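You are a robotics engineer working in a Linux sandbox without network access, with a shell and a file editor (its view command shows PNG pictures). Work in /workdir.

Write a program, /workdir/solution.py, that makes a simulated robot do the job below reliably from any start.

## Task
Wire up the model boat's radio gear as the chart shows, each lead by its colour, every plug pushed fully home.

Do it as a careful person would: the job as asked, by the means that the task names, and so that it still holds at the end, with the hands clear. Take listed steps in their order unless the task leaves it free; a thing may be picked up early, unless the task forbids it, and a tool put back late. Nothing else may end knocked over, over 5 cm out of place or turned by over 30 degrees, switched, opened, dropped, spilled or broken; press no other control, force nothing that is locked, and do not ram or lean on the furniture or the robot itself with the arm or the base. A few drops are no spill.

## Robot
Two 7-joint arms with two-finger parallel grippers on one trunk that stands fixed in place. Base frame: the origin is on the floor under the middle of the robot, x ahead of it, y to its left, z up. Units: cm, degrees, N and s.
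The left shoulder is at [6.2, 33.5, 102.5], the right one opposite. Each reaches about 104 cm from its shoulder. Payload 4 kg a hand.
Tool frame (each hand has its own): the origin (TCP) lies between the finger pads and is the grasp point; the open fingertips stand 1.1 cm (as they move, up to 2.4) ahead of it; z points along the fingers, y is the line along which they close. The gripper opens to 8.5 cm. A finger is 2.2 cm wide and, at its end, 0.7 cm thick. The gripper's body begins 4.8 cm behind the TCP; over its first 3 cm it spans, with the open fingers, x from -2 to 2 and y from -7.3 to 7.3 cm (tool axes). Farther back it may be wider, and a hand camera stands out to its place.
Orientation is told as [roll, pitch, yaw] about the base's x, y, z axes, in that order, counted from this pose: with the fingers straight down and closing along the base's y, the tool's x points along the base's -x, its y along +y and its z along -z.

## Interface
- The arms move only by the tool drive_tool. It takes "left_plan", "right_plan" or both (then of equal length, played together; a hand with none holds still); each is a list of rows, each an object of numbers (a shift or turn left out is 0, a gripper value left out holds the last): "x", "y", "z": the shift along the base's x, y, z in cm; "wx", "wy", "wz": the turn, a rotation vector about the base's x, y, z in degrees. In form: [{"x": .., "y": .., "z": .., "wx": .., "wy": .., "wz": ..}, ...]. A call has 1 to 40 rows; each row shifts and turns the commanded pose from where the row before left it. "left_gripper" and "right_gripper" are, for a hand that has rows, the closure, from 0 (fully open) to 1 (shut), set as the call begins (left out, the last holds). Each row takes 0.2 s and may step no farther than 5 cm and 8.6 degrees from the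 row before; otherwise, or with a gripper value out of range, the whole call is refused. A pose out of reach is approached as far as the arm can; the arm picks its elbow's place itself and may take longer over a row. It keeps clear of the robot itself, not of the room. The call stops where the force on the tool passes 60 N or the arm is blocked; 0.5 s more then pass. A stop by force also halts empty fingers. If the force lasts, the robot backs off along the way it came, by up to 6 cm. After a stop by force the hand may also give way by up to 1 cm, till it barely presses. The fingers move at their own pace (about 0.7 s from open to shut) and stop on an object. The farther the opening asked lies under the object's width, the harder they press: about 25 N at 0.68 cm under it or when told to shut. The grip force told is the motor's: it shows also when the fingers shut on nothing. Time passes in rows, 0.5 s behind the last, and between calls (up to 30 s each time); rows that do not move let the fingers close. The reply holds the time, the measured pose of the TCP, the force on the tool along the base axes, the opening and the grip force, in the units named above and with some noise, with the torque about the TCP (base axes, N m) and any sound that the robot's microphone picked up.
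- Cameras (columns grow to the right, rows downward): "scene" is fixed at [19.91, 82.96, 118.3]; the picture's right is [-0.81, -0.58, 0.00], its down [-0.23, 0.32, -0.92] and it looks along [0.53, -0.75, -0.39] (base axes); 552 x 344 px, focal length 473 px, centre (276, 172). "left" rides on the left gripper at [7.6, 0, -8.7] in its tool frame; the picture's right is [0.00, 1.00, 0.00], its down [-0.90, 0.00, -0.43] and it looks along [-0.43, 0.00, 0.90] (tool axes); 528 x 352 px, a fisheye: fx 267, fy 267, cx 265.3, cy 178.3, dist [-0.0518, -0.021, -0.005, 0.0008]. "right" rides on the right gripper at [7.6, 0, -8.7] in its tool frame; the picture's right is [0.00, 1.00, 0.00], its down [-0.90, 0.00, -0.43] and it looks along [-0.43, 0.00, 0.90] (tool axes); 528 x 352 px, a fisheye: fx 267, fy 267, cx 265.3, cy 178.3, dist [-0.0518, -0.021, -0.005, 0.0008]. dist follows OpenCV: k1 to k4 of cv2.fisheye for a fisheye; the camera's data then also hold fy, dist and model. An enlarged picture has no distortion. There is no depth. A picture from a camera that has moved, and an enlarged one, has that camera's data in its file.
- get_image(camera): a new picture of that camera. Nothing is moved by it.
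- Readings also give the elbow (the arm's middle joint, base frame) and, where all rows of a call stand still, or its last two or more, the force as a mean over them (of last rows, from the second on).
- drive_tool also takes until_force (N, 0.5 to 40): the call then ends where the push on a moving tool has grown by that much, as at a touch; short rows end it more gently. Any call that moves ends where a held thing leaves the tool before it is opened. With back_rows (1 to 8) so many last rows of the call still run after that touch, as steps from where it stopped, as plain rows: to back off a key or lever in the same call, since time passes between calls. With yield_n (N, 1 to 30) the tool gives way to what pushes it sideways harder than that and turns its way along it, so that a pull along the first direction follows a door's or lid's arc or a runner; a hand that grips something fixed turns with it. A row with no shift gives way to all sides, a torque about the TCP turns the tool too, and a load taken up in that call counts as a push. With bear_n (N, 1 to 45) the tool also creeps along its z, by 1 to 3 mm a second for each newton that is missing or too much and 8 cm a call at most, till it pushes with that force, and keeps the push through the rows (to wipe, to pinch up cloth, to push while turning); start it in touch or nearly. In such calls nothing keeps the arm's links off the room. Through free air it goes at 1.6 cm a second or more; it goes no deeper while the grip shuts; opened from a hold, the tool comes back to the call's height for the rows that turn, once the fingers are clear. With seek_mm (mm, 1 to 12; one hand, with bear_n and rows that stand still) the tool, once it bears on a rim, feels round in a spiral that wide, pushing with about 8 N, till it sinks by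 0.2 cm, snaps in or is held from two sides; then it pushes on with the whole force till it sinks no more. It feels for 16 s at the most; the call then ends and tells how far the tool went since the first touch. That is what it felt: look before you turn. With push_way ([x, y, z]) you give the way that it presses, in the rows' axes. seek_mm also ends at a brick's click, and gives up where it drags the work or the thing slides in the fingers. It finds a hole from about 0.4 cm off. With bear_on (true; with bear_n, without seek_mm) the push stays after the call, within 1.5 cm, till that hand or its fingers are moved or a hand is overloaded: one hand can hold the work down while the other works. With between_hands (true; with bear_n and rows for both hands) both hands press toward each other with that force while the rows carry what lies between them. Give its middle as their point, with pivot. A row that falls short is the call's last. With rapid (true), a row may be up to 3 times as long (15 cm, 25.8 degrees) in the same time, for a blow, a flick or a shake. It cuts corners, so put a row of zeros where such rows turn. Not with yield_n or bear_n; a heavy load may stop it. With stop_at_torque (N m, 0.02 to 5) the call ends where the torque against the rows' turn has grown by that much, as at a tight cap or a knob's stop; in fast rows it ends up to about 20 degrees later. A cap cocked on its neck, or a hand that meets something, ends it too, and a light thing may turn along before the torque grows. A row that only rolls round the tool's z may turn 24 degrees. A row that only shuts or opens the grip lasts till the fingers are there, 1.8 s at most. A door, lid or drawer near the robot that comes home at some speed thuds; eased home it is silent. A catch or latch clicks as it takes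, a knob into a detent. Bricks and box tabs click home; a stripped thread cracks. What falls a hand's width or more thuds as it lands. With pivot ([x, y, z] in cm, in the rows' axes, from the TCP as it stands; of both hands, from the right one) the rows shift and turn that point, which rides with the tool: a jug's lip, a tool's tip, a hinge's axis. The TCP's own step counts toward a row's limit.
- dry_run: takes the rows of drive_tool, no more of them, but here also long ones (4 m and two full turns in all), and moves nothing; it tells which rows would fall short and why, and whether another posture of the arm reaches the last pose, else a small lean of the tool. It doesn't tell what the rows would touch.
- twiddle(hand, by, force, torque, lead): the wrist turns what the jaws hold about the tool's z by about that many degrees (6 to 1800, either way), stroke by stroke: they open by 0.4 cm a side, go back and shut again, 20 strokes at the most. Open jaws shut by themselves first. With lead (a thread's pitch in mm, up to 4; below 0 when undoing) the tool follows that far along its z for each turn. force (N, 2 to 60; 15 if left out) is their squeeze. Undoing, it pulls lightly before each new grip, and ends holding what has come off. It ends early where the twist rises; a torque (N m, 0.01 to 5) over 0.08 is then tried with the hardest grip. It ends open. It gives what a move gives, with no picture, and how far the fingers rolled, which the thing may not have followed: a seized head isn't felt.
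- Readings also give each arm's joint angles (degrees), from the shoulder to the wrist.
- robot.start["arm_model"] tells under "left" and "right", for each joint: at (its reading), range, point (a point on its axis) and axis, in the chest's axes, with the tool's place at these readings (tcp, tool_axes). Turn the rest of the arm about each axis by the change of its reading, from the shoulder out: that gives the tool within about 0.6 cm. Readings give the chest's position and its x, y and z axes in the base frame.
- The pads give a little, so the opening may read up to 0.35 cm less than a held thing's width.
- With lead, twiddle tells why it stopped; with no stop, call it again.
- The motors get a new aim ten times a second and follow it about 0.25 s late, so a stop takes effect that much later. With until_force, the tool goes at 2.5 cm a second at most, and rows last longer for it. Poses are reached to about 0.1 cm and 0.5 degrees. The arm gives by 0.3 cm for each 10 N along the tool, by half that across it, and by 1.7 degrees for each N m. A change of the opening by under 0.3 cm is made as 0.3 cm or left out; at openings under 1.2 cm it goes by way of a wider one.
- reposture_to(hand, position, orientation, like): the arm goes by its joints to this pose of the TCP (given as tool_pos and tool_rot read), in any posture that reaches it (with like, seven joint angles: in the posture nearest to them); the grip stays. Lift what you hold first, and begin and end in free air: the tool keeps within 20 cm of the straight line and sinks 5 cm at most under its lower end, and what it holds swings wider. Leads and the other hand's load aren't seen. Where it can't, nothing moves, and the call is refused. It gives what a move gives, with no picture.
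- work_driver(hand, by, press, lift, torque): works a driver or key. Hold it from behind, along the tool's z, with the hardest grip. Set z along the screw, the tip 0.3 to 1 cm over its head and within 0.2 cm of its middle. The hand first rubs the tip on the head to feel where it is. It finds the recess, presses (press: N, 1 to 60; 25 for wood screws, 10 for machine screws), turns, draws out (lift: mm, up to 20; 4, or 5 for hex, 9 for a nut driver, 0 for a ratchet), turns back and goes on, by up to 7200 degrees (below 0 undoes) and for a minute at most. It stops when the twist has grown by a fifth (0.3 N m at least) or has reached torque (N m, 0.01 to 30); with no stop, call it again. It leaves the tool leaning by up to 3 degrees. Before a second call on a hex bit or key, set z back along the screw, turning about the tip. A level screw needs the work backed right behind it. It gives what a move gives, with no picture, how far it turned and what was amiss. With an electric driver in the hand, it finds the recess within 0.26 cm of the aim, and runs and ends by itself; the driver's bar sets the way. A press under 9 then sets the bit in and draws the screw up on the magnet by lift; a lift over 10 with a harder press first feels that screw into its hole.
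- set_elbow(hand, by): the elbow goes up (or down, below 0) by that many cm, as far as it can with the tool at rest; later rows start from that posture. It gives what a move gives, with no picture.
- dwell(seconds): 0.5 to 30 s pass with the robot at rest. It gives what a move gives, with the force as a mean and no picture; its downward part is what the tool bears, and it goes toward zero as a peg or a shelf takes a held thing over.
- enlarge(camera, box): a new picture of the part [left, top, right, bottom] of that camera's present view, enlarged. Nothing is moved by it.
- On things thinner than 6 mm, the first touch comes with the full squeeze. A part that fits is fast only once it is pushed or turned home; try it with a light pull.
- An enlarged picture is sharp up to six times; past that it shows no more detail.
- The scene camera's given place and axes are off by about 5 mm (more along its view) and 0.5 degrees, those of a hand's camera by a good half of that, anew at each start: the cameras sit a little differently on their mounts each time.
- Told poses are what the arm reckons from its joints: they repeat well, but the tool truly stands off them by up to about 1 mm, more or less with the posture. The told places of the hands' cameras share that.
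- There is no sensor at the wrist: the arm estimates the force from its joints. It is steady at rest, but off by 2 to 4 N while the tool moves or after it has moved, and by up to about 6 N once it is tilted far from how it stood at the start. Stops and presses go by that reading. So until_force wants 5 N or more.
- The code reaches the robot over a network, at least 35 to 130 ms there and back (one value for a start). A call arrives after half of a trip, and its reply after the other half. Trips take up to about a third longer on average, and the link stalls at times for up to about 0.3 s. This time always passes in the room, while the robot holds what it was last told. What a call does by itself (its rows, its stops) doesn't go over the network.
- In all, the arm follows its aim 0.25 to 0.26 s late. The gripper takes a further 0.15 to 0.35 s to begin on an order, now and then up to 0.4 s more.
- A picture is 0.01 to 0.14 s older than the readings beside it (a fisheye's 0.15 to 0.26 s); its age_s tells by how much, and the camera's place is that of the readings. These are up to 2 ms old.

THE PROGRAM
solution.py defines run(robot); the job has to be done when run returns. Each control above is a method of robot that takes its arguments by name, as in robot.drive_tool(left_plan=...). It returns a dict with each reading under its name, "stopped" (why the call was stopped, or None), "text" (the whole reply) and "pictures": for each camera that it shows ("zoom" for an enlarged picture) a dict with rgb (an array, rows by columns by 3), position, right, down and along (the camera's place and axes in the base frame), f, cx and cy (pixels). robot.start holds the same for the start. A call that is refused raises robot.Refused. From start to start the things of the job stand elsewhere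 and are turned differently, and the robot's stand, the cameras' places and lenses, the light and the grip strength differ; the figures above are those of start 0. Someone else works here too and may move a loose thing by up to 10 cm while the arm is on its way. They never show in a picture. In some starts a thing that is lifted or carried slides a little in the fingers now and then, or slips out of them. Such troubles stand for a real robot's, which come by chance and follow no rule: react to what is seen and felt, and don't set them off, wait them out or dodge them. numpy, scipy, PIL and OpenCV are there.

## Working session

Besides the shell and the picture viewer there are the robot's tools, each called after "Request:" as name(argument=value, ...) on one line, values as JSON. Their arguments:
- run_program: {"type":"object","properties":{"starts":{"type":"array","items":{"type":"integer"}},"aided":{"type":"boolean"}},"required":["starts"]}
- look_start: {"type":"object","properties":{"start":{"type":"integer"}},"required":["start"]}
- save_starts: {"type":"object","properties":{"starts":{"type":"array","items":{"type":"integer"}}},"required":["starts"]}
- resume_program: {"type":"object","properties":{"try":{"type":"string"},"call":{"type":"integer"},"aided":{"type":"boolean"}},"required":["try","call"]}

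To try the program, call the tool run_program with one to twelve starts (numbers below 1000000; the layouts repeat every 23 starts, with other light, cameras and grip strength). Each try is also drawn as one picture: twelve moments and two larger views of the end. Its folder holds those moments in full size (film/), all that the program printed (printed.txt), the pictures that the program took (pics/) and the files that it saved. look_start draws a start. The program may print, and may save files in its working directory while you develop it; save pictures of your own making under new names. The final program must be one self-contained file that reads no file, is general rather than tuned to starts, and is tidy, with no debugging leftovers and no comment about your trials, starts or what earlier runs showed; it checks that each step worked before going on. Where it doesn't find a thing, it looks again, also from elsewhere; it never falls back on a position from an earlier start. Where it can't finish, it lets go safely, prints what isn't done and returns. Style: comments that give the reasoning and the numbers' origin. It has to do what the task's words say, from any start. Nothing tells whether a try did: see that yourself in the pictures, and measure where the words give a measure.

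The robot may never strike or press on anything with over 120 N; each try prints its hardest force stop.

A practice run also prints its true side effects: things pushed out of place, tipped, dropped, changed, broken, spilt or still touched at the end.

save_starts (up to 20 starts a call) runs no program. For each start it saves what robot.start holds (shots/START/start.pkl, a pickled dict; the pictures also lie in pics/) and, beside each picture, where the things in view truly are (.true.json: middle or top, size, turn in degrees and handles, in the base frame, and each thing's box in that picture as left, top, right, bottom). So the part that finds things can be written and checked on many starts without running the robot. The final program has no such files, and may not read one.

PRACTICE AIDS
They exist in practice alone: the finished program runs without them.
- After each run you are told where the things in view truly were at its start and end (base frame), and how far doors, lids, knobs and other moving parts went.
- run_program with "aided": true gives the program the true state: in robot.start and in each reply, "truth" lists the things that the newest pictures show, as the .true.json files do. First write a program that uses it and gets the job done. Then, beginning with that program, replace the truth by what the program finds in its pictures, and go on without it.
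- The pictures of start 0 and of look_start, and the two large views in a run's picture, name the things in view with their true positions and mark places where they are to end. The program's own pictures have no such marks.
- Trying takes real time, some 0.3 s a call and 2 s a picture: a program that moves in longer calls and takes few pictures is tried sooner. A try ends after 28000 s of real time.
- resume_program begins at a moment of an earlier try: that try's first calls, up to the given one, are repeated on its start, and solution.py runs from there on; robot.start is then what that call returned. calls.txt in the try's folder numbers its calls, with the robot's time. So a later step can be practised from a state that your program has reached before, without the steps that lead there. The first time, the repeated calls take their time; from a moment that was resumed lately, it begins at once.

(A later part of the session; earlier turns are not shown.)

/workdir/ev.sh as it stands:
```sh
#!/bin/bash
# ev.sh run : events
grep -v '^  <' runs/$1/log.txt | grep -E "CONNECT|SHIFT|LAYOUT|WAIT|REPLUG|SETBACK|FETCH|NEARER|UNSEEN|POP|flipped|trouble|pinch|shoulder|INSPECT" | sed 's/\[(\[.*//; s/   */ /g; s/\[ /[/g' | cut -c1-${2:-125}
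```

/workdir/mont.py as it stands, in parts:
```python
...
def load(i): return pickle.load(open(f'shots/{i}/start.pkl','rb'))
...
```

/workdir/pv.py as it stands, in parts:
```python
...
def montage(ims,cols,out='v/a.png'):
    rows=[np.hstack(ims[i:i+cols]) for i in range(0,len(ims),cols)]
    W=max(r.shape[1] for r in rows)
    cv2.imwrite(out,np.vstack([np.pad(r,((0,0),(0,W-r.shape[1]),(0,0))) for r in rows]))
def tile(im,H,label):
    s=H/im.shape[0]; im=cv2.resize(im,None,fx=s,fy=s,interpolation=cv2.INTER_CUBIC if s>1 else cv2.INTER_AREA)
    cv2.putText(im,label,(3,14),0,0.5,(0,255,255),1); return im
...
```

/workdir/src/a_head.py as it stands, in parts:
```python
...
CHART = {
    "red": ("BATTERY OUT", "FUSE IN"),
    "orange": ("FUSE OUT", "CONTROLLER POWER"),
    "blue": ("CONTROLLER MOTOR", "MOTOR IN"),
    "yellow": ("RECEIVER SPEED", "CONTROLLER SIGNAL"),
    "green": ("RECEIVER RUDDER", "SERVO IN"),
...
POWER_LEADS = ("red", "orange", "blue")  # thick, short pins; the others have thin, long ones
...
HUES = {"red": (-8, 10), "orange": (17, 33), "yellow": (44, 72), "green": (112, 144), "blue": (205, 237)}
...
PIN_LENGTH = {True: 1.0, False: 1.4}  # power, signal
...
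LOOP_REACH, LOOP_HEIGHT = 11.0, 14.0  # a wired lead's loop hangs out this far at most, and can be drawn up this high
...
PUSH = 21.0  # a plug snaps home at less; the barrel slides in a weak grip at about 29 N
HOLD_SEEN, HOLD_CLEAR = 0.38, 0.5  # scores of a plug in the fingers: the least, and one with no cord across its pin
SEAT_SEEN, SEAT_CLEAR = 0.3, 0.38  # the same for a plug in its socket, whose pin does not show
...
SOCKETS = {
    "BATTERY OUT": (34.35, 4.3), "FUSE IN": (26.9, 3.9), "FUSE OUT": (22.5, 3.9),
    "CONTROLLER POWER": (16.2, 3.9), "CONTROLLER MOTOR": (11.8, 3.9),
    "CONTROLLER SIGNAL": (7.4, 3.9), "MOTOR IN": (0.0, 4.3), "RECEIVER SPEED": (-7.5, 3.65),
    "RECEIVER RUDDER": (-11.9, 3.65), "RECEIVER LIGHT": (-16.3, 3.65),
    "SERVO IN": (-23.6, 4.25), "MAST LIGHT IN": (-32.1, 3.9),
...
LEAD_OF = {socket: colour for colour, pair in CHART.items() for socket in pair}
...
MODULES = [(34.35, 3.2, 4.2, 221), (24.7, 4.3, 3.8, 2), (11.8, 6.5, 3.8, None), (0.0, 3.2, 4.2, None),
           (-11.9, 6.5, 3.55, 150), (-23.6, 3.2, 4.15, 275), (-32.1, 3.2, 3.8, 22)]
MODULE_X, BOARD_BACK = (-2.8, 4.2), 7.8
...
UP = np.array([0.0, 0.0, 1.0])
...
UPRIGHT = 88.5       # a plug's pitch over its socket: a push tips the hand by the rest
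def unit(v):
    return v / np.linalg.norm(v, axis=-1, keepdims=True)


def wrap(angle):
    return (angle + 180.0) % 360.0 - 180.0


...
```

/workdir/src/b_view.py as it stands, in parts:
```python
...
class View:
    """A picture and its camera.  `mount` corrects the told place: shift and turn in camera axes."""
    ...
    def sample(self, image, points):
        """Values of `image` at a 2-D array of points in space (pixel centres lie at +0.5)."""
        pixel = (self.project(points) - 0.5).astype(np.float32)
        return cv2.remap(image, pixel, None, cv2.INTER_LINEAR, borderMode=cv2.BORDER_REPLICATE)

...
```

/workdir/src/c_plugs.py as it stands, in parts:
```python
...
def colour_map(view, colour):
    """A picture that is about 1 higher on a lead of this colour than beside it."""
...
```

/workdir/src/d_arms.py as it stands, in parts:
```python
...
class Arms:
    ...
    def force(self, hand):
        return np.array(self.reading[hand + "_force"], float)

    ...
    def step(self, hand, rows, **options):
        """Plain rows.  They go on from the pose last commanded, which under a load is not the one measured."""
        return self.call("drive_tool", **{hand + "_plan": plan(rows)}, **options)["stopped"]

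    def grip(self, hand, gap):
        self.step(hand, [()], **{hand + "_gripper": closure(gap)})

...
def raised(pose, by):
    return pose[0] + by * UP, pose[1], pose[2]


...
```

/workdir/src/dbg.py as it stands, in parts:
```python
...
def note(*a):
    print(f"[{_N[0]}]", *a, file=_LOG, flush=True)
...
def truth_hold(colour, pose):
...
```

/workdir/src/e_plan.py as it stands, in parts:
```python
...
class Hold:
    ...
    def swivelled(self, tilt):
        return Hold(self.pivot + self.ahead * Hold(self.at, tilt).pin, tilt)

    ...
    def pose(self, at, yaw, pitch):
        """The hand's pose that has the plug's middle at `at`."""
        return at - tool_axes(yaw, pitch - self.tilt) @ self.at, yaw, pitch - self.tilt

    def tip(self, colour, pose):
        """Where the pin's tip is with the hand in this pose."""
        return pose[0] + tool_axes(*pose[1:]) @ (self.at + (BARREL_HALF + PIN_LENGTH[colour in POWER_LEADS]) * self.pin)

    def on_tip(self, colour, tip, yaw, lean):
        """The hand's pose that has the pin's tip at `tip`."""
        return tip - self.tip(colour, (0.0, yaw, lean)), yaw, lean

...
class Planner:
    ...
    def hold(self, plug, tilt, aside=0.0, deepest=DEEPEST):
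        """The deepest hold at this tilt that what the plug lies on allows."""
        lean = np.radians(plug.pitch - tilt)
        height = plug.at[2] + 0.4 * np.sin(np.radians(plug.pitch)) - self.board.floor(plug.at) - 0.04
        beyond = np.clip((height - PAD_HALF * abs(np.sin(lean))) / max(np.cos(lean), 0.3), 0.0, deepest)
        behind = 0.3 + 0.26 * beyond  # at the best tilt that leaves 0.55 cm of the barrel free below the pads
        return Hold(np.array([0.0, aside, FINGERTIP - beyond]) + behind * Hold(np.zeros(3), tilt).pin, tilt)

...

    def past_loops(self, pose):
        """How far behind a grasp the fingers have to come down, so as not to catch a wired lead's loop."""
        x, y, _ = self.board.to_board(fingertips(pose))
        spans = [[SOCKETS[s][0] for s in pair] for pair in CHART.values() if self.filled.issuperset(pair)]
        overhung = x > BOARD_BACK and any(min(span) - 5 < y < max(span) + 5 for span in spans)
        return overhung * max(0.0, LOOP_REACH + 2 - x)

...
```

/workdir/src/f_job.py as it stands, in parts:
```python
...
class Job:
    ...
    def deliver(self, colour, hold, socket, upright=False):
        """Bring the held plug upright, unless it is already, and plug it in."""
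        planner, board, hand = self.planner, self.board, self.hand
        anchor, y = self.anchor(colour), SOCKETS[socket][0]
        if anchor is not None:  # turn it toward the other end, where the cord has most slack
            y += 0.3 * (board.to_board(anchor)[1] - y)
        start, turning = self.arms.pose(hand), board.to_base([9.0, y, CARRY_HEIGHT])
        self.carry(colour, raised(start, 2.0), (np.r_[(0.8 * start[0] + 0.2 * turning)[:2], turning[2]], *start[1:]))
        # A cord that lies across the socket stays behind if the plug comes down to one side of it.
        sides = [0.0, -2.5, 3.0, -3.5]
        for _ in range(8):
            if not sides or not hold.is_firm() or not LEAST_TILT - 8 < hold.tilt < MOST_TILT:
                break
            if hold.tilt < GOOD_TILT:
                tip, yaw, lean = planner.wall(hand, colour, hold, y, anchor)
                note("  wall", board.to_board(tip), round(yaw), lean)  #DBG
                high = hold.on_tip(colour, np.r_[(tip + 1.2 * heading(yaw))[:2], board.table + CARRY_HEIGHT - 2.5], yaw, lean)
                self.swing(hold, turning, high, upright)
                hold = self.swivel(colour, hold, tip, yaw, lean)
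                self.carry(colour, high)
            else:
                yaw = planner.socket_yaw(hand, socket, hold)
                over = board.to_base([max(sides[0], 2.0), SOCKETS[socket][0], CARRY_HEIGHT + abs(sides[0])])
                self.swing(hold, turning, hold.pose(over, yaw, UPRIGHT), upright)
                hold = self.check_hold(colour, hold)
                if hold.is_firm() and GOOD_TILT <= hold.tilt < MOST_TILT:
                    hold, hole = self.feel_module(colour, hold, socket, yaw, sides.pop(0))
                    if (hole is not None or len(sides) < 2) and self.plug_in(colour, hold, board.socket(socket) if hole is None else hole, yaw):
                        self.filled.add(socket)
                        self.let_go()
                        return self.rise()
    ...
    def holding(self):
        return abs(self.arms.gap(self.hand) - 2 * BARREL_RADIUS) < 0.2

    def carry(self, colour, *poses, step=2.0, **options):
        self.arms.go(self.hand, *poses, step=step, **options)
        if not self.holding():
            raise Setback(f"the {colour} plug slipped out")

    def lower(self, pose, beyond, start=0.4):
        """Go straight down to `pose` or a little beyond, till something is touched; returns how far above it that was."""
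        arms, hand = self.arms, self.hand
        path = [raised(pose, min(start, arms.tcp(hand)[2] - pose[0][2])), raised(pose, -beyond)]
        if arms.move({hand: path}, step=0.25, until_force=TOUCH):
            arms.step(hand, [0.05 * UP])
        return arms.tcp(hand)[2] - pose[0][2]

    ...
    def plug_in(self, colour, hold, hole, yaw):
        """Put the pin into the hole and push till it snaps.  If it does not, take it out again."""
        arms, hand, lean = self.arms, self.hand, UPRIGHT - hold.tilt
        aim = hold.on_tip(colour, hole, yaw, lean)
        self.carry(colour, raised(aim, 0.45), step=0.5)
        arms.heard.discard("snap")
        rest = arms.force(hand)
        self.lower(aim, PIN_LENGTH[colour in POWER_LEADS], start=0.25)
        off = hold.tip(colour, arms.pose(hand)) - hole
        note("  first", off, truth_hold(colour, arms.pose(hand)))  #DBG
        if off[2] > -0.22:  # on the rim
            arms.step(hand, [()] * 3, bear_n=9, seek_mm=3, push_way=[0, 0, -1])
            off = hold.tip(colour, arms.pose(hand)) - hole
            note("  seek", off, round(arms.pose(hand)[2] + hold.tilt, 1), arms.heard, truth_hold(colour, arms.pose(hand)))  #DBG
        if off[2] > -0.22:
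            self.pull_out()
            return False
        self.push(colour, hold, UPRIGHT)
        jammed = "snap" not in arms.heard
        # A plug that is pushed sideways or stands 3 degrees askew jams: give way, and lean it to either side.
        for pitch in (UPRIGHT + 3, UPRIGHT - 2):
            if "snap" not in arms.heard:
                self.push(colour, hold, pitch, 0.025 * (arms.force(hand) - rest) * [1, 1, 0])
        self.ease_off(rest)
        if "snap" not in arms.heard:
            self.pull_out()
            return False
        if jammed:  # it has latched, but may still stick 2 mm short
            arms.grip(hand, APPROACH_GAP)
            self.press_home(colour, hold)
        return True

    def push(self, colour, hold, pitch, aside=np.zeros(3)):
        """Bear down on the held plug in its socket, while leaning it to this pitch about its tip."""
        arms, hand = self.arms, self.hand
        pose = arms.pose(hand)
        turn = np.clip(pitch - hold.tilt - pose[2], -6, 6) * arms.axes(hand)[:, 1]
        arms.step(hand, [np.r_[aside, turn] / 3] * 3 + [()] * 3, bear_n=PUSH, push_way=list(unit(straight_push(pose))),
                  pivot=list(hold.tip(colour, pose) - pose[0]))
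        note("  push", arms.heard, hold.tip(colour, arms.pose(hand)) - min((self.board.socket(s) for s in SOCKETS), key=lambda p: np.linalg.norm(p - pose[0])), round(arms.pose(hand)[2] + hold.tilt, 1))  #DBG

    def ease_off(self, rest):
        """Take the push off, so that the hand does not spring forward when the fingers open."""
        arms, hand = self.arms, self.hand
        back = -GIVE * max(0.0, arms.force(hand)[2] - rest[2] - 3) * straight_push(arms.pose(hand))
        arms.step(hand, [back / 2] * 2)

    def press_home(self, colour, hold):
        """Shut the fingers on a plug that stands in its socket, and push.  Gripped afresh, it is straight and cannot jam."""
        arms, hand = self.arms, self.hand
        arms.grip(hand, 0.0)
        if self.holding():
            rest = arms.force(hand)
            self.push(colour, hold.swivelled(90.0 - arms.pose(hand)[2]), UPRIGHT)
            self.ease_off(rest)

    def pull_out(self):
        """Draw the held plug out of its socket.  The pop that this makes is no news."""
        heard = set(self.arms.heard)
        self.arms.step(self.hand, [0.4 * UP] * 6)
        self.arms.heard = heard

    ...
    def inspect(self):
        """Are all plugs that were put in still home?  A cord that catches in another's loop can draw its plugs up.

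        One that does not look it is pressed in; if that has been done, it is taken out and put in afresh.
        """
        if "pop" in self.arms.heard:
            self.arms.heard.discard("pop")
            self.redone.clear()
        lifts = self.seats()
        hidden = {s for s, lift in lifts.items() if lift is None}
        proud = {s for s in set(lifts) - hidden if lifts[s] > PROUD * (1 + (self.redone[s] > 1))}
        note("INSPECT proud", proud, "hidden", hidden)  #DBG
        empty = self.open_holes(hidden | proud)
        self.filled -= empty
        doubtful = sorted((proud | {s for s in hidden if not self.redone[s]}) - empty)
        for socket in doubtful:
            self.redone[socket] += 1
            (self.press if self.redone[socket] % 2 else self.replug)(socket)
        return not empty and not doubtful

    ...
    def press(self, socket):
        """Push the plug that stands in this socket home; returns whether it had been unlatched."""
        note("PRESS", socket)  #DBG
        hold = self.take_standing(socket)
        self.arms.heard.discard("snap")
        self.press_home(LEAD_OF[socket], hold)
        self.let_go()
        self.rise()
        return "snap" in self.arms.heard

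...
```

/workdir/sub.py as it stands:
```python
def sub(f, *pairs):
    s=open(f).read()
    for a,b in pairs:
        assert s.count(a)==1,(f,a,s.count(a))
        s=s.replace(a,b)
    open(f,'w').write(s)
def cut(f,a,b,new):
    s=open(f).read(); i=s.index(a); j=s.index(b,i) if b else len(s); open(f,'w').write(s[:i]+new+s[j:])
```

```bash
cd /workdir && cat > v/pinch2.py <<'EOF'
import sys,re,glob,pickle,numpy as np; sys.path.insert(0,'.')
import pv,cv2,os
src=''.join(open(f).read() for f in sorted(glob.glob('src/[a-s]_*.py')))
exec(src); note=lambda *a:None
rows=pickle.load(open('v/pinch.pkl','rb')); out=[]
for r in rows:
    v=View(r['pic'],r['mount']); v.gain=r['gain']; top=r['top']
    ahead=unit((top-v.at)*[1,1,0]); side=np.cross(UP,ahead)
    g=top+np.linspace(-0.6,1.8,49)[:,None,None]*ahead+np.linspace(-0.45,0.45,19)[:,None]*side
    y=SOCKETS[r['sock']][0]; mh=next(h for m,half,_,h in MODULES if abs(y-m)<half)
    sh={c:(v.sample(colour_map(v,c),g)>0.5).mean() for c in HUES if c!=LEAD_OF[r['sock']] and (mh is None or abs(wrap(mh-np.mean(HUES[c])))>30)}
    b=max(sh,key=sh.get); P=r['P']
    pw=LEAD_OF[r['sock']] in POWER_LEADS
    lab='none' if not P else 'ok' if P[0][0] and -P[0][1]>PIN_LENGTH[pw]-.02 else 'jam' if -P[0][1]<PIN_LENGTH[pw]-0.22 else 'PINCH'
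    out.append((sh[b],b,r['run'],r['n'],r['sock'],lab,r))
out.sort(key=lambda o:-o[0]); ims=[]
for o in [o for o in out if o[0]>0.004 or o[5] in('PINCH','none')]:
    print('%.3f'%o[0],*o[1:6],'nohole'*o[6]['nohole'])
    if o[5]!='PINCH' or o[0]<0.02: ims.append(pv.tile(o[6]['pic']['rgb'][:,:,::-1].copy(),170,f'{o[2][1:3]}:{o[2][9:]}:{o[3]} {o[0]:.2f}{o[5][0]}'))
pv.montage(ims,7)
EOF
python3 v/pinch2.py
```

```text
0.427 orange 028_start47 1038 CONTROLLER MOTOR none nohole
0.235 blue 030_start64 727 CONTROLLER SIGNAL none nohole
0.220 blue 030_start73 908 CONTROLLER SIGNAL PINCH 
0.212 blue 028_start47 912 CONTROLLER SIGNAL PINCH 
0.203 blue 028_start54 356 SERVO IN ok 
0.198 red 028_start57 769 CONTROLLER POWER ok 
0.193 blue 030_start64 854 CONTROLLER SIGNAL PINCH 
0.183 blue 030_start72 430 CONTROLLER SIGNAL PINCH 
0.180 yellow 026_start39 541 MOTOR IN PINCH 
0.179 blue 022_start26 101 SERVO IN ok 
0.178 blue 026_start53 445 SERVO IN ok 
0.175 blue 022_start26 328 CONTROLLER SIGNAL PINCH 
0.173 blue 030_start67 385 SERVO IN jam 
0.171 red 026_start51 816 CONTROLLER POWER ok 
0.169 blue 030_start72 115 SERVO IN ok 
0.168 blue 026_start60 230 SERVO IN ok 
0.164 blue 022_start27 168 SERVO IN ok 
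0.162 blue 028_start50 170 SERVO IN ok 
0.161 blue 022_start31 680 SERVO IN ok 
0.160 blue 026_start45 524 SERVO IN ok 
0.156 blue 028_start49 394 CONTROLLER SIGNAL PINCH 
0.154 red 028_start51 598 CONTROLLER POWER ok 
0.153 blue 022_start37 230 SERVO IN ok 
0.150 blue 028_start53 618 SERVO IN ok 
0.147 blue 028_start40 625 SERVO IN ok 
0.146 blue 028_start46 278 SERVO IN ok 
0.142 blue 030_start62 384 SERVO IN ok 
0.141 red 028_start57 703 CONTROLLER POWER PINCH 
0.139 blue 022_start34 578 CONTROLLER SIGNAL ok 
0.139 blue 026_start53 909 SERVO IN ok 
0.139 blue 030_start70 237 CONTROLLER SIGNAL PINCH 
0.137 blue 026_start53 757 SERVO IN ok 
0.136 red 026_start48 547 CONTROLLER POWER ok 
0.136 red 026_start55 786 CONTROLLER POWER jam 
0.136 orange 028_start47 1047 CONTROLLER MOTOR none nohole
0.134 blue 022_start24 462 SERVO IN ok 
0.134 blue 030_start67 402 SERVO IN jam 
0.128 blue 028_start53 681 SERVO IN ok 
0.124 blue 030_start70 384 SERVO IN ok 
0.119 blue 022_start33 288 SERVO IN ok 
0.117 red 030_start66 707 CONTROLLER POWER ok 
0.112 red 026_start39 692 CONTROLLER POWER ok 
0.107 red 028_start56 520 CONTROLLER POWER ok 
0.106 red 026_start42 473 CONTROLLER POWER ok 
0.105 red 028_start49 313 CONTROLLER POWER ok 
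0.102 red 026_start43 461 CONTROLLER POWER ok 
0.102 blue 026_start53 970 SERVO IN none nohole
0.102 blue 030_start63 563 SERVO IN ok 
0.099 blue 028_start49 588 SERVO IN ok 
0.099 blue 030_start65 411 SERVO IN ok 
0.097 blue 030_start73 512 CONTROLLER SIGNAL PINCH 
0.093 blue 026_start53 678 SERVO IN jam 
0.093 blue 026_start53 1398 SERVO IN ok 
0.093 blue 030_start73 241 SERVO IN ok 
0.092 red 022_start29 594 CONTROLLER POWER ok 
0.091 red 022_start34 686 CONTROLLER POWER ok 
0.091 red 030_start65 579 CONTROLLER POWER ok 
0.089 blue 022_start33 694 CONTROLLER SIGNAL ok 
0.089 blue 026_start53 900 SERVO IN none nohole
0.089 blue 028_start53 882 CONTROLLER SIGNAL PINCH 
0.089 blue 028_start61 281 SERVO IN ok 
0.089 orange 030_start69 302 CONTROLLER SIGNAL jam 
0.087 red 022_start26 510 CONTROLLER POWER ok 
0.085 blue 030_start66 445 SERVO IN ok 
0.083 red 022_start38 437 CONTROLLER POWER ok 
0.079 blue 028_start50 629 CONTROLLER SIGNAL PINCH 
0.079 blue 028_start56 719 CONTROLLER SIGNAL none nohole
0.078 blue 030_start69 382 SERVO IN ok 
0.077 red 022_start23 615 CONTROLLER POWER ok 
0.077 blue 022_start34 278 SERVO IN ok 
0.077 blue 026_start39 611 SERVO IN ok 
0.076 red 030_start62 534 CONTROLLER POWER ok 
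0.076 blue 030_start68 677 SERVO IN ok 
0.075 red 030_start73 617 CONTROLLER POWER ok 
0.074 blue 030_start71 111 SERVO IN ok 
0.069 red 028_start61 414 CONTROLLER POWER jam 
0.068 blue 028_start56 293 SERVO IN ok 
0.068 blue 030_start65 471 SERVO IN ok 
0.067 red 030_start70 506 CONTROLLER POWER ok 
0.064 red 028_start47 469 CONTROLLER POWER ok 
0.062 red 026_start60 489 CONTROLLER POWER ok 
0.060 red 026_start44 560 CONTROLLER POWER ok 
0.059 red 026_start39 760 CONTROLLER POWER ok 
0.059 red 028_start52 667 CONTROLLER POWER ok 
0.056 red 030_start68 496 CONTROLLER POWER ok 
0.056 blue 030_start68 593 CONTROLLER SIGNAL ok 
0.055 red 022_start36 511 CONTROLLER POWER ok 
0.055 blue 026_start55 528 SERVO IN ok 
0.054 blue 026_start42 260 SERVO IN ok 
0.053 blue 022_start35 491 SERVO IN ok 
0.053 blue 028_start52 136 SERVO IN ok 
0.050 red 022_start24 580 CONTROLLER POWER ok 
0.049 red 022_start33 525 CONTROLLER POWER ok 
0.049 blue 022_start36 601 SERVO IN ok 
0.049 blue 028_start47 247 SERVO IN ok 
0.046 blue 028_start50 339 SERVO IN ok 
0.045 red 026_start45 608 CONTROLLER POWER ok 
0.041 red 026_start40 662 CONTROLLER POWER ok 
0.041 blue 026_start53 512 SERVO IN PINCH 
0.040 red 026_start41 539 CONTROLLER POWER ok 
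0.040 blue 030_start64 285 SERVO IN ok 
0.039 red 022_start35 621 CONTROLLER POWER ok 
0.038 blue 026_start53 1389 SERVO IN none nohole
0.038 red 030_start71 563 CONTROLLER POWER ok 
0.037 blue 030_start64 346 SERVO IN ok 
0.035 blue 028_start50 232 SERVO IN ok 
0.035 red 030_start67 626 CONTROLLER POWER ok 
0.033 blue 022_start24 274 CONTROLLER SIGNAL ok 
0.031 blue 022_start35 254 CONTROLLER SIGNAL ok 
0.030 red 022_start31 501 CONTROLLER POWER ok 
0.028 blue 026_start44 358 SERVO IN ok 
0.027 red 030_start63 514 CONTROLLER POWER ok 
0.026 red 022_start37 1004 CONTROLLER POWER ok 
0.026 red 030_start69 663 CONTROLLER POWER ok 
0.024 red 028_start54 542 CONTROLLER POWER ok 
0.023 red 028_start50 727 CONTROLLER POWER ok 
0.021 blue 022_start23 272 SERVO IN ok 
0.021 blue 028_start54 223 CONTROLLER SIGNAL ok 
0.020 red 022_start27 538 CONTROLLER POWER ok 
0.020 yellow 026_start39 1139 MOTOR IN ok 
0.020 blue 026_start41 649 CONTROLLER SIGNAL ok 
0.019 blue 022_start36 428 CONTROLLER SIGNAL ok 
0.019 red 028_start40 576 CONTROLLER POWER ok 
0.019 red 030_start64 616 CONTROLLER POWER ok 
0.019 blue 030_start73 181 SERVO IN ok 
0.018 blue 026_start53 581 SERVO IN none nohole
0.016 blue 028_start40 744 CONTROLLER SIGNAL ok 
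0.015 blue 026_start48 110 SERVO IN ok 
0.015 blue 028_start61 738 CONTROLLER SIGNAL ok 
0.014 red 026_start53 171 CONTROLLER POWER ok 
0.014 blue 026_start53 590 SERVO IN ok 
0.013 blue 026_start39 238 CONTROLLER SIGNAL ok 
0.013 blue 026_start45 443 CONTROLLER SIGNAL ok 
0.012 blue 026_start53 545 SERVO IN none nohole
0.012 blue 028_start49 411 CONTROLLER SIGNAL ok 
0.012 blue 028_start57 268 SERVO IN ok 
0.011 blue 026_start53 533 SERVO IN none nohole
0.010 orange 028_start47 1056 CONTROLLER MOTOR ok 
0.009 blue 022_start27 441 CONTROLLER SIGNAL ok 
0.009 blue 026_start41 268 SERVO IN jam 
0.009 blue 026_start41 401 SERVO IN ok 
0.009 red 030_start62 470 CONTROLLER POWER ok 
0.008 red 030_start72 538 CONTROLLER POWER ok 
0.006 blue 026_start43 510 SERVO IN ok 
0.006 blue 026_start55 673 CONTROLLER SIGNAL ok 
0.006 red 028_start46 509 CONTROLLER POWER ok 
0.006 blue 028_start51 430 SERVO IN ok 
0.006 red 028_start53 171 CONTROLLER POWER ok 
0.004 blue 022_start26 345 CONTROLLER SIGNAL ok 
0.004 blue 026_start51 504 SERVO IN ok 
0.004 blue 028_start56 737 CONTROLLER SIGNAL jam nohole
0.002 blue 028_start56 728 CONTROLLER SIGNAL none nohole
0.000 red 022_start26 209 CONTROLLER MOTOR PINCH 
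0.000 red 022_start34 486 MOTOR IN none nohole
0.000 orange 026_start39 902 BATTERY OUT none nohole
0.000 yellow 026_start53 373 MAST LIGHT IN none nohole
0.000 yellow 028_start47 562 MAST LIGHT IN none nohole
0.000 orange 028_start53 289 BATTERY OUT none nohole
0.000 red 030_start64 736 CONTROLLER SIGNAL PINCH 
0.000 orange 030_start66 305 BATTERY OUT none nohole
0.000 red 030_start69 492 RECEIVER LIGHT none nohole
```

View /workdir/v/a.png

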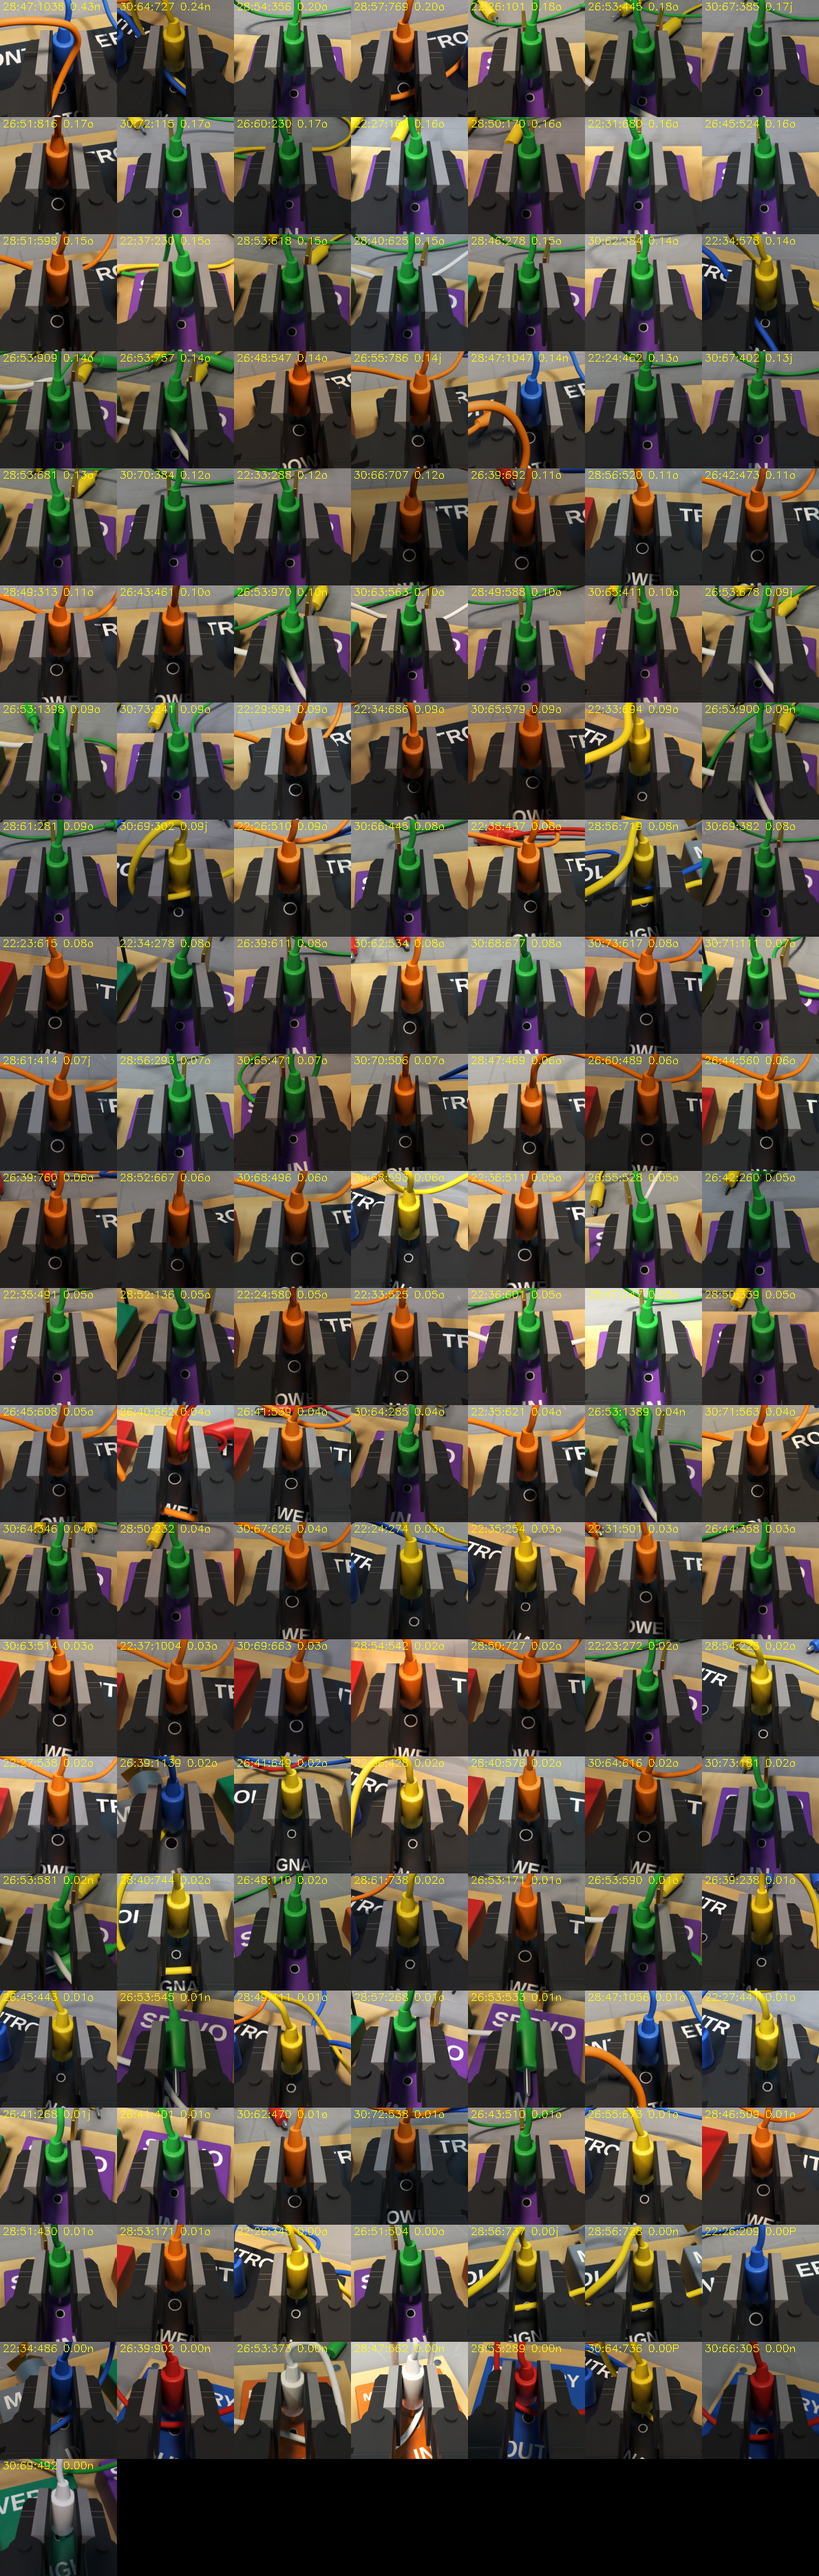

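```bash
cd /workdir && ./seg.sh 022_start26 209 218 120 | grep -v '^ <'; python3 - <<'EOF'
from sub import *
cut('src/f_job.py','''        self.push(colour, hold, UPRIGHT)
        jammed =''','    def push(self','''        self.push(colour, hold, UPRIGHT)
        # A plug that is pushed sideways or stands 3 degrees askew jams 3 to 4 mm short: give way, and lean it to either side.
        # One that stops 1 to 2 mm short stands on a cord, and must not be forced.
        for pitch in (UPRIGHT + 3, UPRIGHT - 2):
            if "snap" not in arms.heard and depth() < length - 0.2:
                self.push(colour, hold, pitch, 0.025 * (arms.force(hand) - rest) * [1, 1, 0])
        home = "snap" in arms.heard and depth() > length - 0.03
        self.ease_off(rest)
        if not home:
            self.pull_out()
        return home

''')
cut('src/f_job.py','''        arms, hand, lean = self.arms, self.hand, UPRIGHT - hold.tilt
        aim = hold.on_tip(colour, hole''','''        self.push(colour, hold, UPRIGHT)
        # A plug that is pushed''','''        arms, hand, length = self.arms, self.hand, PIN_LENGTH[colour in POWER_LEADS]

        def depth():
            return hole[2] - hold.tip(colour, arms.pose(hand))[2]

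        aim = hold.on_tip(colour, hole, yaw, UPRIGHT - hold.tilt)
        self.carry(colour, raised(aim, 0.45), step=0.5)
        arms.heard.discard("snap")
        rest = arms.force(hand)
        self.lower(aim, length, start=0.25)
        note("  first", hold.tip(colour, arms.pose(hand)) - hole, truth_hold(colour, arms.pose(hand)))  #DBG
        if depth() < ON_RIM:
            arms.step(hand, [()] * 3, bear_n=9, seek_mm=3, push_way=[0, 0, -1])
            note("  seek", hold.tip(colour, arms.pose(hand)) - hole, round(arms.pose(hand)[2] + hold.tilt, 1), arms.heard, truth_hold(colour, arms.pose(hand)))  #DBG
        if depth() < ON_RIM:
            self.pull_out()
            return False
''')
sub('src/f_job.py',
('''        """Put the pin into the hole and push till it snaps.  If it does not, take it out again."""''','''        """Put the pin into the hole and push till it snaps and is in full length.  If it is not, take it out again."""'''),
('''        # A cord that lies across the socket stays behind if the plug comes down to one side of it.
        sides = [0.0, -2.5, 3.0, -3.5]
''','''        # A cord that lies across the socket stays behind if the plug passes high over it and comes down to one side.
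        # Another lead's loop leans back, so under one the plug comes from the front, unless that would drag its loose mate.
        sides = [-2.5, 0.0, -3.5, 3.0] if anchor is not None and planner.under_loop(SOCKETS[socket][0]) else [0.0, -2.5, 3.0, -3.5]
'''),
('CARRY_HEIGHT + abs(sides[0])])','CARRY_HEIGHT + 1.5 * abs(sides[0])])'),
('''    def press_home(self, colour, hold):
        """Shut the fingers on a plug that stands in its socket, and push.  Gripped afresh, it is straight and cannot jam."""
        arms, hand = self.arms, self.hand
        arms.grip(hand, 0.0)
        if self.holding():
            rest = arms.force(hand)
            self.push(colour, hold.swivelled(90.0 - arms.pose(hand)[2]), UPRIGHT)
            self.ease_off(rest)

''',''),
('''        self.arms.heard.discard("snap")
        self.press_home(LEAD_OF[socket], hold)
''','''        self.arms.heard.discard("snap")
        rest = self.arms.force(self.hand)
        self.push(LEAD_OF[socket], hold, UPRIGHT)
        self.ease_off(rest)
'''),
('PROUD * (1 + (self.redone[s] > 1))','PROUD * (1 + (self.redone[s] > 2))'),
('(self.press if self.redone[socket] % 2 else self.replug)(socket)','(self.press if self.redone[socket] == 1 else self.replug)(socket)'),
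)
sub('src/e_plan.py',
('''    def past_loops(self, pose):''','''    def under_loop(self, y, margin=0.0):
        """Is this place along the board between the two ends of a wired lead?"""
        spans = [[SOCKETS[s][0] for s in pair] for pair in CHART.values() if self.filled.issuperset(pair)]
        return any(min(span) - margin < y < max(span) + margin for span in spans)

    def past_loops(self, pose):'''),
('''        spans = [[SOCKETS[s][0] for s in pair] for pair in CHART.values() if self.filled.issuperset(pair)]
        overhung = x > BOARD_BACK and any(min(span) - 5 < y < max(span) + 5 for span in spans)
        return overhung * max(0.0, LOOP_REACH + 2 - x)''','''        return max(0.0, LOOP_REACH + 2 - x) if x > BOARD_BACK and self.under_loop(y, 5.0) else 0.0'''))
sub('src/a_head.py',('HOLD_SEEN, HOLD_CLEAR =','ON_RIM = 0.22  # a pin that stops less deep than this is not past its taper\nHOLD_SEEN, HOLD_CLEAR ='))
EOF
for r in 030_start73 030_start70 030_start64 028_start47 028_start50 028_start53 028_start49; do echo $r; ./ev.sh $r 70 | grep -B0 "CONNECT yellow CONTROLLER"; done; cat src/t_exp.py | head -9; ./ev.sh 030_start73 70 | head -20
```

```text
[209] hold 0.61 [-0.56 0. 1.96] 12.6 => [-0.59 0.06 1.94] 10.1 
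[209] hole [-0.13 -0.03 0. ] low -0.06 [-0.54 0.06 1.89] F [5.4 0.7 0.7]
[213] first [0.04 0.02 -0.17] 
[214] seek [0.2 0.03 -0.66] 90.4 set() 
[215] push set() [0.4 -0.01 -0.92] 90.0 
[216] push {'snap'} [0.42 -0.05 -1.16] 91.8 
030_start73
[491] CONNECT yellow CONTROLLER SIGNAL right [75.45 -10.83 74.63 115.6
030_start70
[215] CONNECT yellow CONTROLLER SIGNAL right [77.2 -10.78 74.64 155.19
030_start64
[706] CONNECT yellow CONTROLLER SIGNAL right [75.73 -11.67 74.64 112.6
028_start47
[891] CONNECT yellow CONTROLLER SIGNAL right [77.45 -13.26 75.03 175.3
028_start50
[609] CONNECT yellow CONTROLLER SIGNAL right [75.03 -10.63 74.58 116.6
028_start53
[860] CONNECT yellow CONTROLLER SIGNAL left [76.08 -4.16 74.58 121.49 
028_start49
[375] CONNECT yellow CONTROLLER SIGNAL right [74.1 -18.64 74.64 100.17

def run(robot):
    start = dict(robot.start)
    start["pictures"] = {h: robot.get_image(camera=h)["pictures"][h] for h in HANDS}
    start.setdefault("arm_model", {'left': {'at': [-44.63, 39.28, -93.5, 85.1, 39.47, 95.95, 134.99], 'range': [[-175.0, 175.0], [-126.0, 126.0], [-175.0, 175.0], [2.0, 145.0], [-175.0, 175.0], [-117.0, 117.0], [-175.0, 175.0]], 'point': [[6.0, 33.0, -12.84], [5.62, 33.38, 0.0], [14.65, 43.19, 16.28], [23.76, 52.23, 32.97], [38.04, 37.27, 35.55], [45.49, 29.81, 36.66], [45.49, 29.79, 19.92]], 'axis': [[0.0, 0.0, -1.0], [-0.7025, 0.7117, 0.0], [0.4506, 0.4448, 0.774], [0.5927, 0.4993, -0.632], [0.7036, -0.7028, 0.1046], [0.7067, 0.7075, 0.0003], [0.0009, -0.0005, -1.0]], 'slides': [False, False, False, False, False, False, False], 'tcp': [45.5, 29.78, 5.71], 'tool_axes': [[-1.0, -0.0009, -0.0009], [-0.0009, 1.0, -0.0005], [0.0009, -0.0005, -1.0]]}, 'right': {'at': [4.53, 18.56, -32.39, 79.29, 9.92, 84.83, 143.42], 'range': [[-175.0, 175.0], [-126.0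, 126.0], [-175.0, 175.0], [2.0, 145.0], [-175.0, 175.0], [-117.0, 117.0], [-175.0, 175.0]], 'point': [[6.0, -33.0, -12.84], [6.04, -33.54, 0.0], [12.77, -33.64, 19.94], [19.08, -32.6, 40.0], [35.42, -19.76, 38.27], [43.9, -13.48, 37.34], [43.93, -13.46, 20.6]], 'axis': [[0.0, 0.0, 1.0], [-0.079, 0.9969, 0.0], [-0.3173, -0.0251, -0.948], [-0.5729, 0.8017, 0.1705], [-0.8015, -0.5915, 0.0879], [-0.5939, 0.8046, -0.0011], [-0.0024, -0.0004, 1.0]], 'slides': [False, False, False, False, False, False, False], 'tcp': [43.97, -13.46, 6.39], 'tool_axes': [[-1.0, 0.0026, -0.0024], [0.0026, 1.0, 0.0004], [0.0024, 0.0004, -1.0]]}})
    robot.start = start
    job = Job(robot)
    arms = job.arms
    job.board = board = Board([60.75436338908498, 0.9324009266801682, 73.99065131027305, -0.020685018634639507])
[57] CONNECT blue MOTOR IN left [77.65 10.47 74.75 352.78 -5.52] -12 [
[105] CONNECT blue CONTROLLER MOTOR left [75.7 16.64 75.09 241.06 23.0
[146] CONNECT green SERVO IN right [83.5 -27.61 74.63 382.56 0. ] -12 
[202] LAYOUT SERVO IN [77.21 -28.26 74.63 147.51 0. ]
[256] CONNECT green RECEIVER RUDDER right [76.43 -26.39 74.63 125.6 0.
[293] CONNECT red FUSE IN left [78.2 25.18 74.63 4.02 0. ] -4 []
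[342] CONNECT red BATTERY OUT left [77.06 20.56 74.63 115.88 0. ] 14 [
[379] CONNECT yellow RECEIVER SPEED right [72.82 -10.5 74.76 346.09 -5
[431] LAYOUT RECEIVER SPEED [77.22 -12.16 74.63 147.51 0. ]
[491] CONNECT yellow CONTROLLER SIGNAL right [75.45 -10.83 74.63 115.6
[541] SHIFT orange left [74.57 42.62 74.63 330.68 0. ] -15 to [78.24 4
[560] CONNECT orange FUSE OUT left [71.85 37.8 74.63 331.08 0. ] 10 []
[596] CONNECT orange CONTROLLER POWER left [76.67 42.4 74.63 242.38 0.
[639] SHIFT white left [74.02 5.99 74.63 335.51 0. ] -15 to [77.23 11.
[659] CONNECT white RECEIVER LIGHT left [77.29 11.98 74.63 329.36 0. ]
[716] LAYOUT RECEIVER LIGHT [77.22 0.04 74.63 -147.55 0. ]
[773] CONNECT white MAST LIGHT IN right [76.96 -2.45 74.63 228.2 0. ] 
[836] INSPECT proud {'CONTROLLER SIGNAL'} hidden set()
[841] INSPECT set()
[886] INSPECT proud {'CONTROLLER SIGNAL'} hidden set()
```

```bash
cd /workdir && for r in 65 66 67 70; do echo == $r; grep -v '^  <' runs/030_start$r/log.txt | grep -v "^\[[0-9]*\]    \(red\|orange\|blue\|yellow\|green\|white\) " | grep -B4 -A0 "trouble: there is no room" | sed 's/   */ /g' | cut -c1-140; ./ev.sh 030_start$r 90 | grep -v INSPECT | grep -A3 -B3 "trouble: there is no room" ; done
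```

```text
== 65
[689] CONNECT white RECEIVER LIGHT right [ 75.94 -2.76 74.7 323.43 0. ] -15 []
[695] close 1.0 [ 0.14 -0.05 -0. -0.04 0. ]
[697] touch -0.07
[701] hold 0.53 [-0.4 -0. 2. ] -15.5 => [-0.39 0.07 1.99] -16.4 
[702] trouble: there is no room to turn the plug in the fingers
--
[714] CONNECT white MAST LIGHT IN right [ 74.89 -9.15 74.7 324.69 0. ] -4 []
[717] close 0.97 [ 0.14 0.02 0. -1. 0. ]
[719] touch -0.09
[723] hold 0.44 [-0.47 -0. 1.85] -4.0 => [-0.5 0.05 1.85] -3.6 
[724] trouble: there is no room to turn the plug in the fingers
[595] CONNECT yellow RECEIVER SPEED right [74.67 -20.57 74.7 343.32 0. ] 0 []
[644] CONNECT yellow CONTROLLER SIGNAL left [73.18 -12.66 74.7 118.44 0. ] 18 []
[689] CONNECT white RECEIVER LIGHT right [75.94 -2.76 74.7 323.43 0. ] -15 []
[702] trouble: there is no room to turn the plug in the fingers
[708] SETBACK there is no room to turn the plug in the fingers
[714] CONNECT white MAST LIGHT IN right [74.89 -9.15 74.7 324.69 0. ] -4 []
[724] trouble: there is no room to turn the plug in the fingers
[731] SETBACK there is no room to turn the plug in the fingers
[737] FETCH white [79.12 -2.38 74.7 296.21 0. ] 21
[743] pinch right [82.07 -6.27 74.38 -3.94 0. ] -20 [-0.28 0. 2.3 ] to [76.16 -3.87 74.7 2
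== 66
[496] CONNECT white RECEIVER LIGHT right [ 78.07 -2.79 74.6 342.36 0. ] -15 []
[499] close 1.0 [0.04 0. 0. 0.04 0. ]
[501] touch -0.05
[505] hold 0.57 [-0.36 0. 1.99] -15.5 => [-0.28 -0.04 1.99] -17.0 
[506] trouble: there is no room to turn the plug in the fingers
--
[524] touch -0.08
[528] hold 0.37 [-0.52 -0. 1.92] -8.3 => [-0.42 -0.08 1.94] -7.7 
[530] hold 0.35 [-0.52 -0. 1.92] -8.3 => [-0.42 -0.07 1.94] -7.8 
[532] hold 0.34 [-0.52 -0. 1.92] -8.3 => [-0.43 -0.07 1.94] -7.8 
[533] trouble: there is no room to turn the plug in the fingers
[414] CONNECT green SERVO IN right [77.03 -31.7 74.6 376.06 0. ] 0 []
[460] CONNECT green RECEIVER RUDDER right [76.72 -36.77 74.6 113.61 0. ] 14 []
[496] CONNECT white RECEIVER LIGHT right [78.07 -2.79 74.6 342.36 0. ] -15 []
[506] trouble: there is no room to turn the plug in the fingers
[513] SETBACK there is no room to turn the plug in the fingers
[519] CONNECT white MAST LIGHT IN right [75.39 -7.01 74.6 341.79 0. ] -8 []
[533] trouble: there is no room to turn the plug in the fingers
[539] SETBACK there is no room to turn the plug in the fingers
[545] FETCH white [79. 0.31 74.6 303.91 0. ] 21
[545] SETBACK the white plug cannot be reached
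== 67
[641] CONNECT white RECEIVER LIGHT right [75.08 6.4 74.57 26.43 0. ] -15 []
[647] close 1.0 [-0.03 -0.02 -0. 1.46 0. ]
[649] touch -0.03
[653] hold 0.48 [-0.41 0. 1.99] -15.1 => [-0.39 0.03 2. ] -14.9 
[654] trouble: there is no room to turn the plug in the fingers
--
[666] CONNECT white MAST LIGHT IN right [75.45 -5.62 74.57 24.94 0. ] -8 []
[669] close 0.99 [ 0.02 0.03 0. -0.77 -0. ]
[671] touch -0.03
[675] hold 0.5 [-0.48 -0. 1.91] -8.2 => [-0.5 0.01 1.94] -5.0 
[676] trouble: there is no room to turn the plug in the fingers
[556] CONNECT orange FUSE OUT left [76.36 38.22 74.57 -6.49 0. ] 0 []
[605] CONNECT orange CONTROLLER POWER left [75.73 42.61 74.57 246.11 0. ] 14 []
[641] CONNECT white RECEIVER LIGHT right [75.08 6.4 74.57 26.43 0. ] -15 []
[654] trouble: there is no room to turn the plug in the fingers
[660] SETBACK there is no room to turn the plug in the fingers
[666] CONNECT white MAST LIGHT IN right [75.45 -5.62 74.57 24.94 0. ] -8 []
[676] trouble: there is no room to turn the plug in the fingers
[683] SETBACK there is no room to turn the plug in the fingers
[689] FETCH white [75.25 -8.62 74.57 24.76 0. ] 21
[695] pinch right [78.49 -7.34 74.65 22.9 0. ] -10 [-0.43 0. 1.81] to [75.36 -16.12 74.57 
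== 70
[521] CONNECT white RECEIVER LIGHT right [ 78.69 -2. 74.64 349.75 0. ] -15 []
[527] close 1.0 [ 0.23 -0.04 0. 0.04 0. ]
[529] touch -0.04
[533] hold 0.57 [-0.4 0. 2.01] -14.7 => [-0.35 0.01 2.02] -14.3 
[534] trouble: there is no room to turn the plug in the fingers
[436] CONNECT orange FUSE OUT left [73.21 38.11 74.64 29.99 0. ] 0 []
[485] CONNECT orange CONTROLLER POWER left [73.25 30.52 75.1 241.93 23.11] 14 []
[521] CONNECT white RECEIVER LIGHT right [78.69 -2. 74.64 349.75 0. ] -15 []
[534] trouble: there is no room to turn the plug in the fingers
[541] SETBACK there is no room to turn the plug in the fingers
[547] CONNECT white RECEIVER LIGHT right [75.2 -6.5 74.64 349.09 0. ] -8 []
[594] CONNECT white MAST LIGHT IN right [76.82 -1.3 74.64 244.86 0. ] 14 []
```

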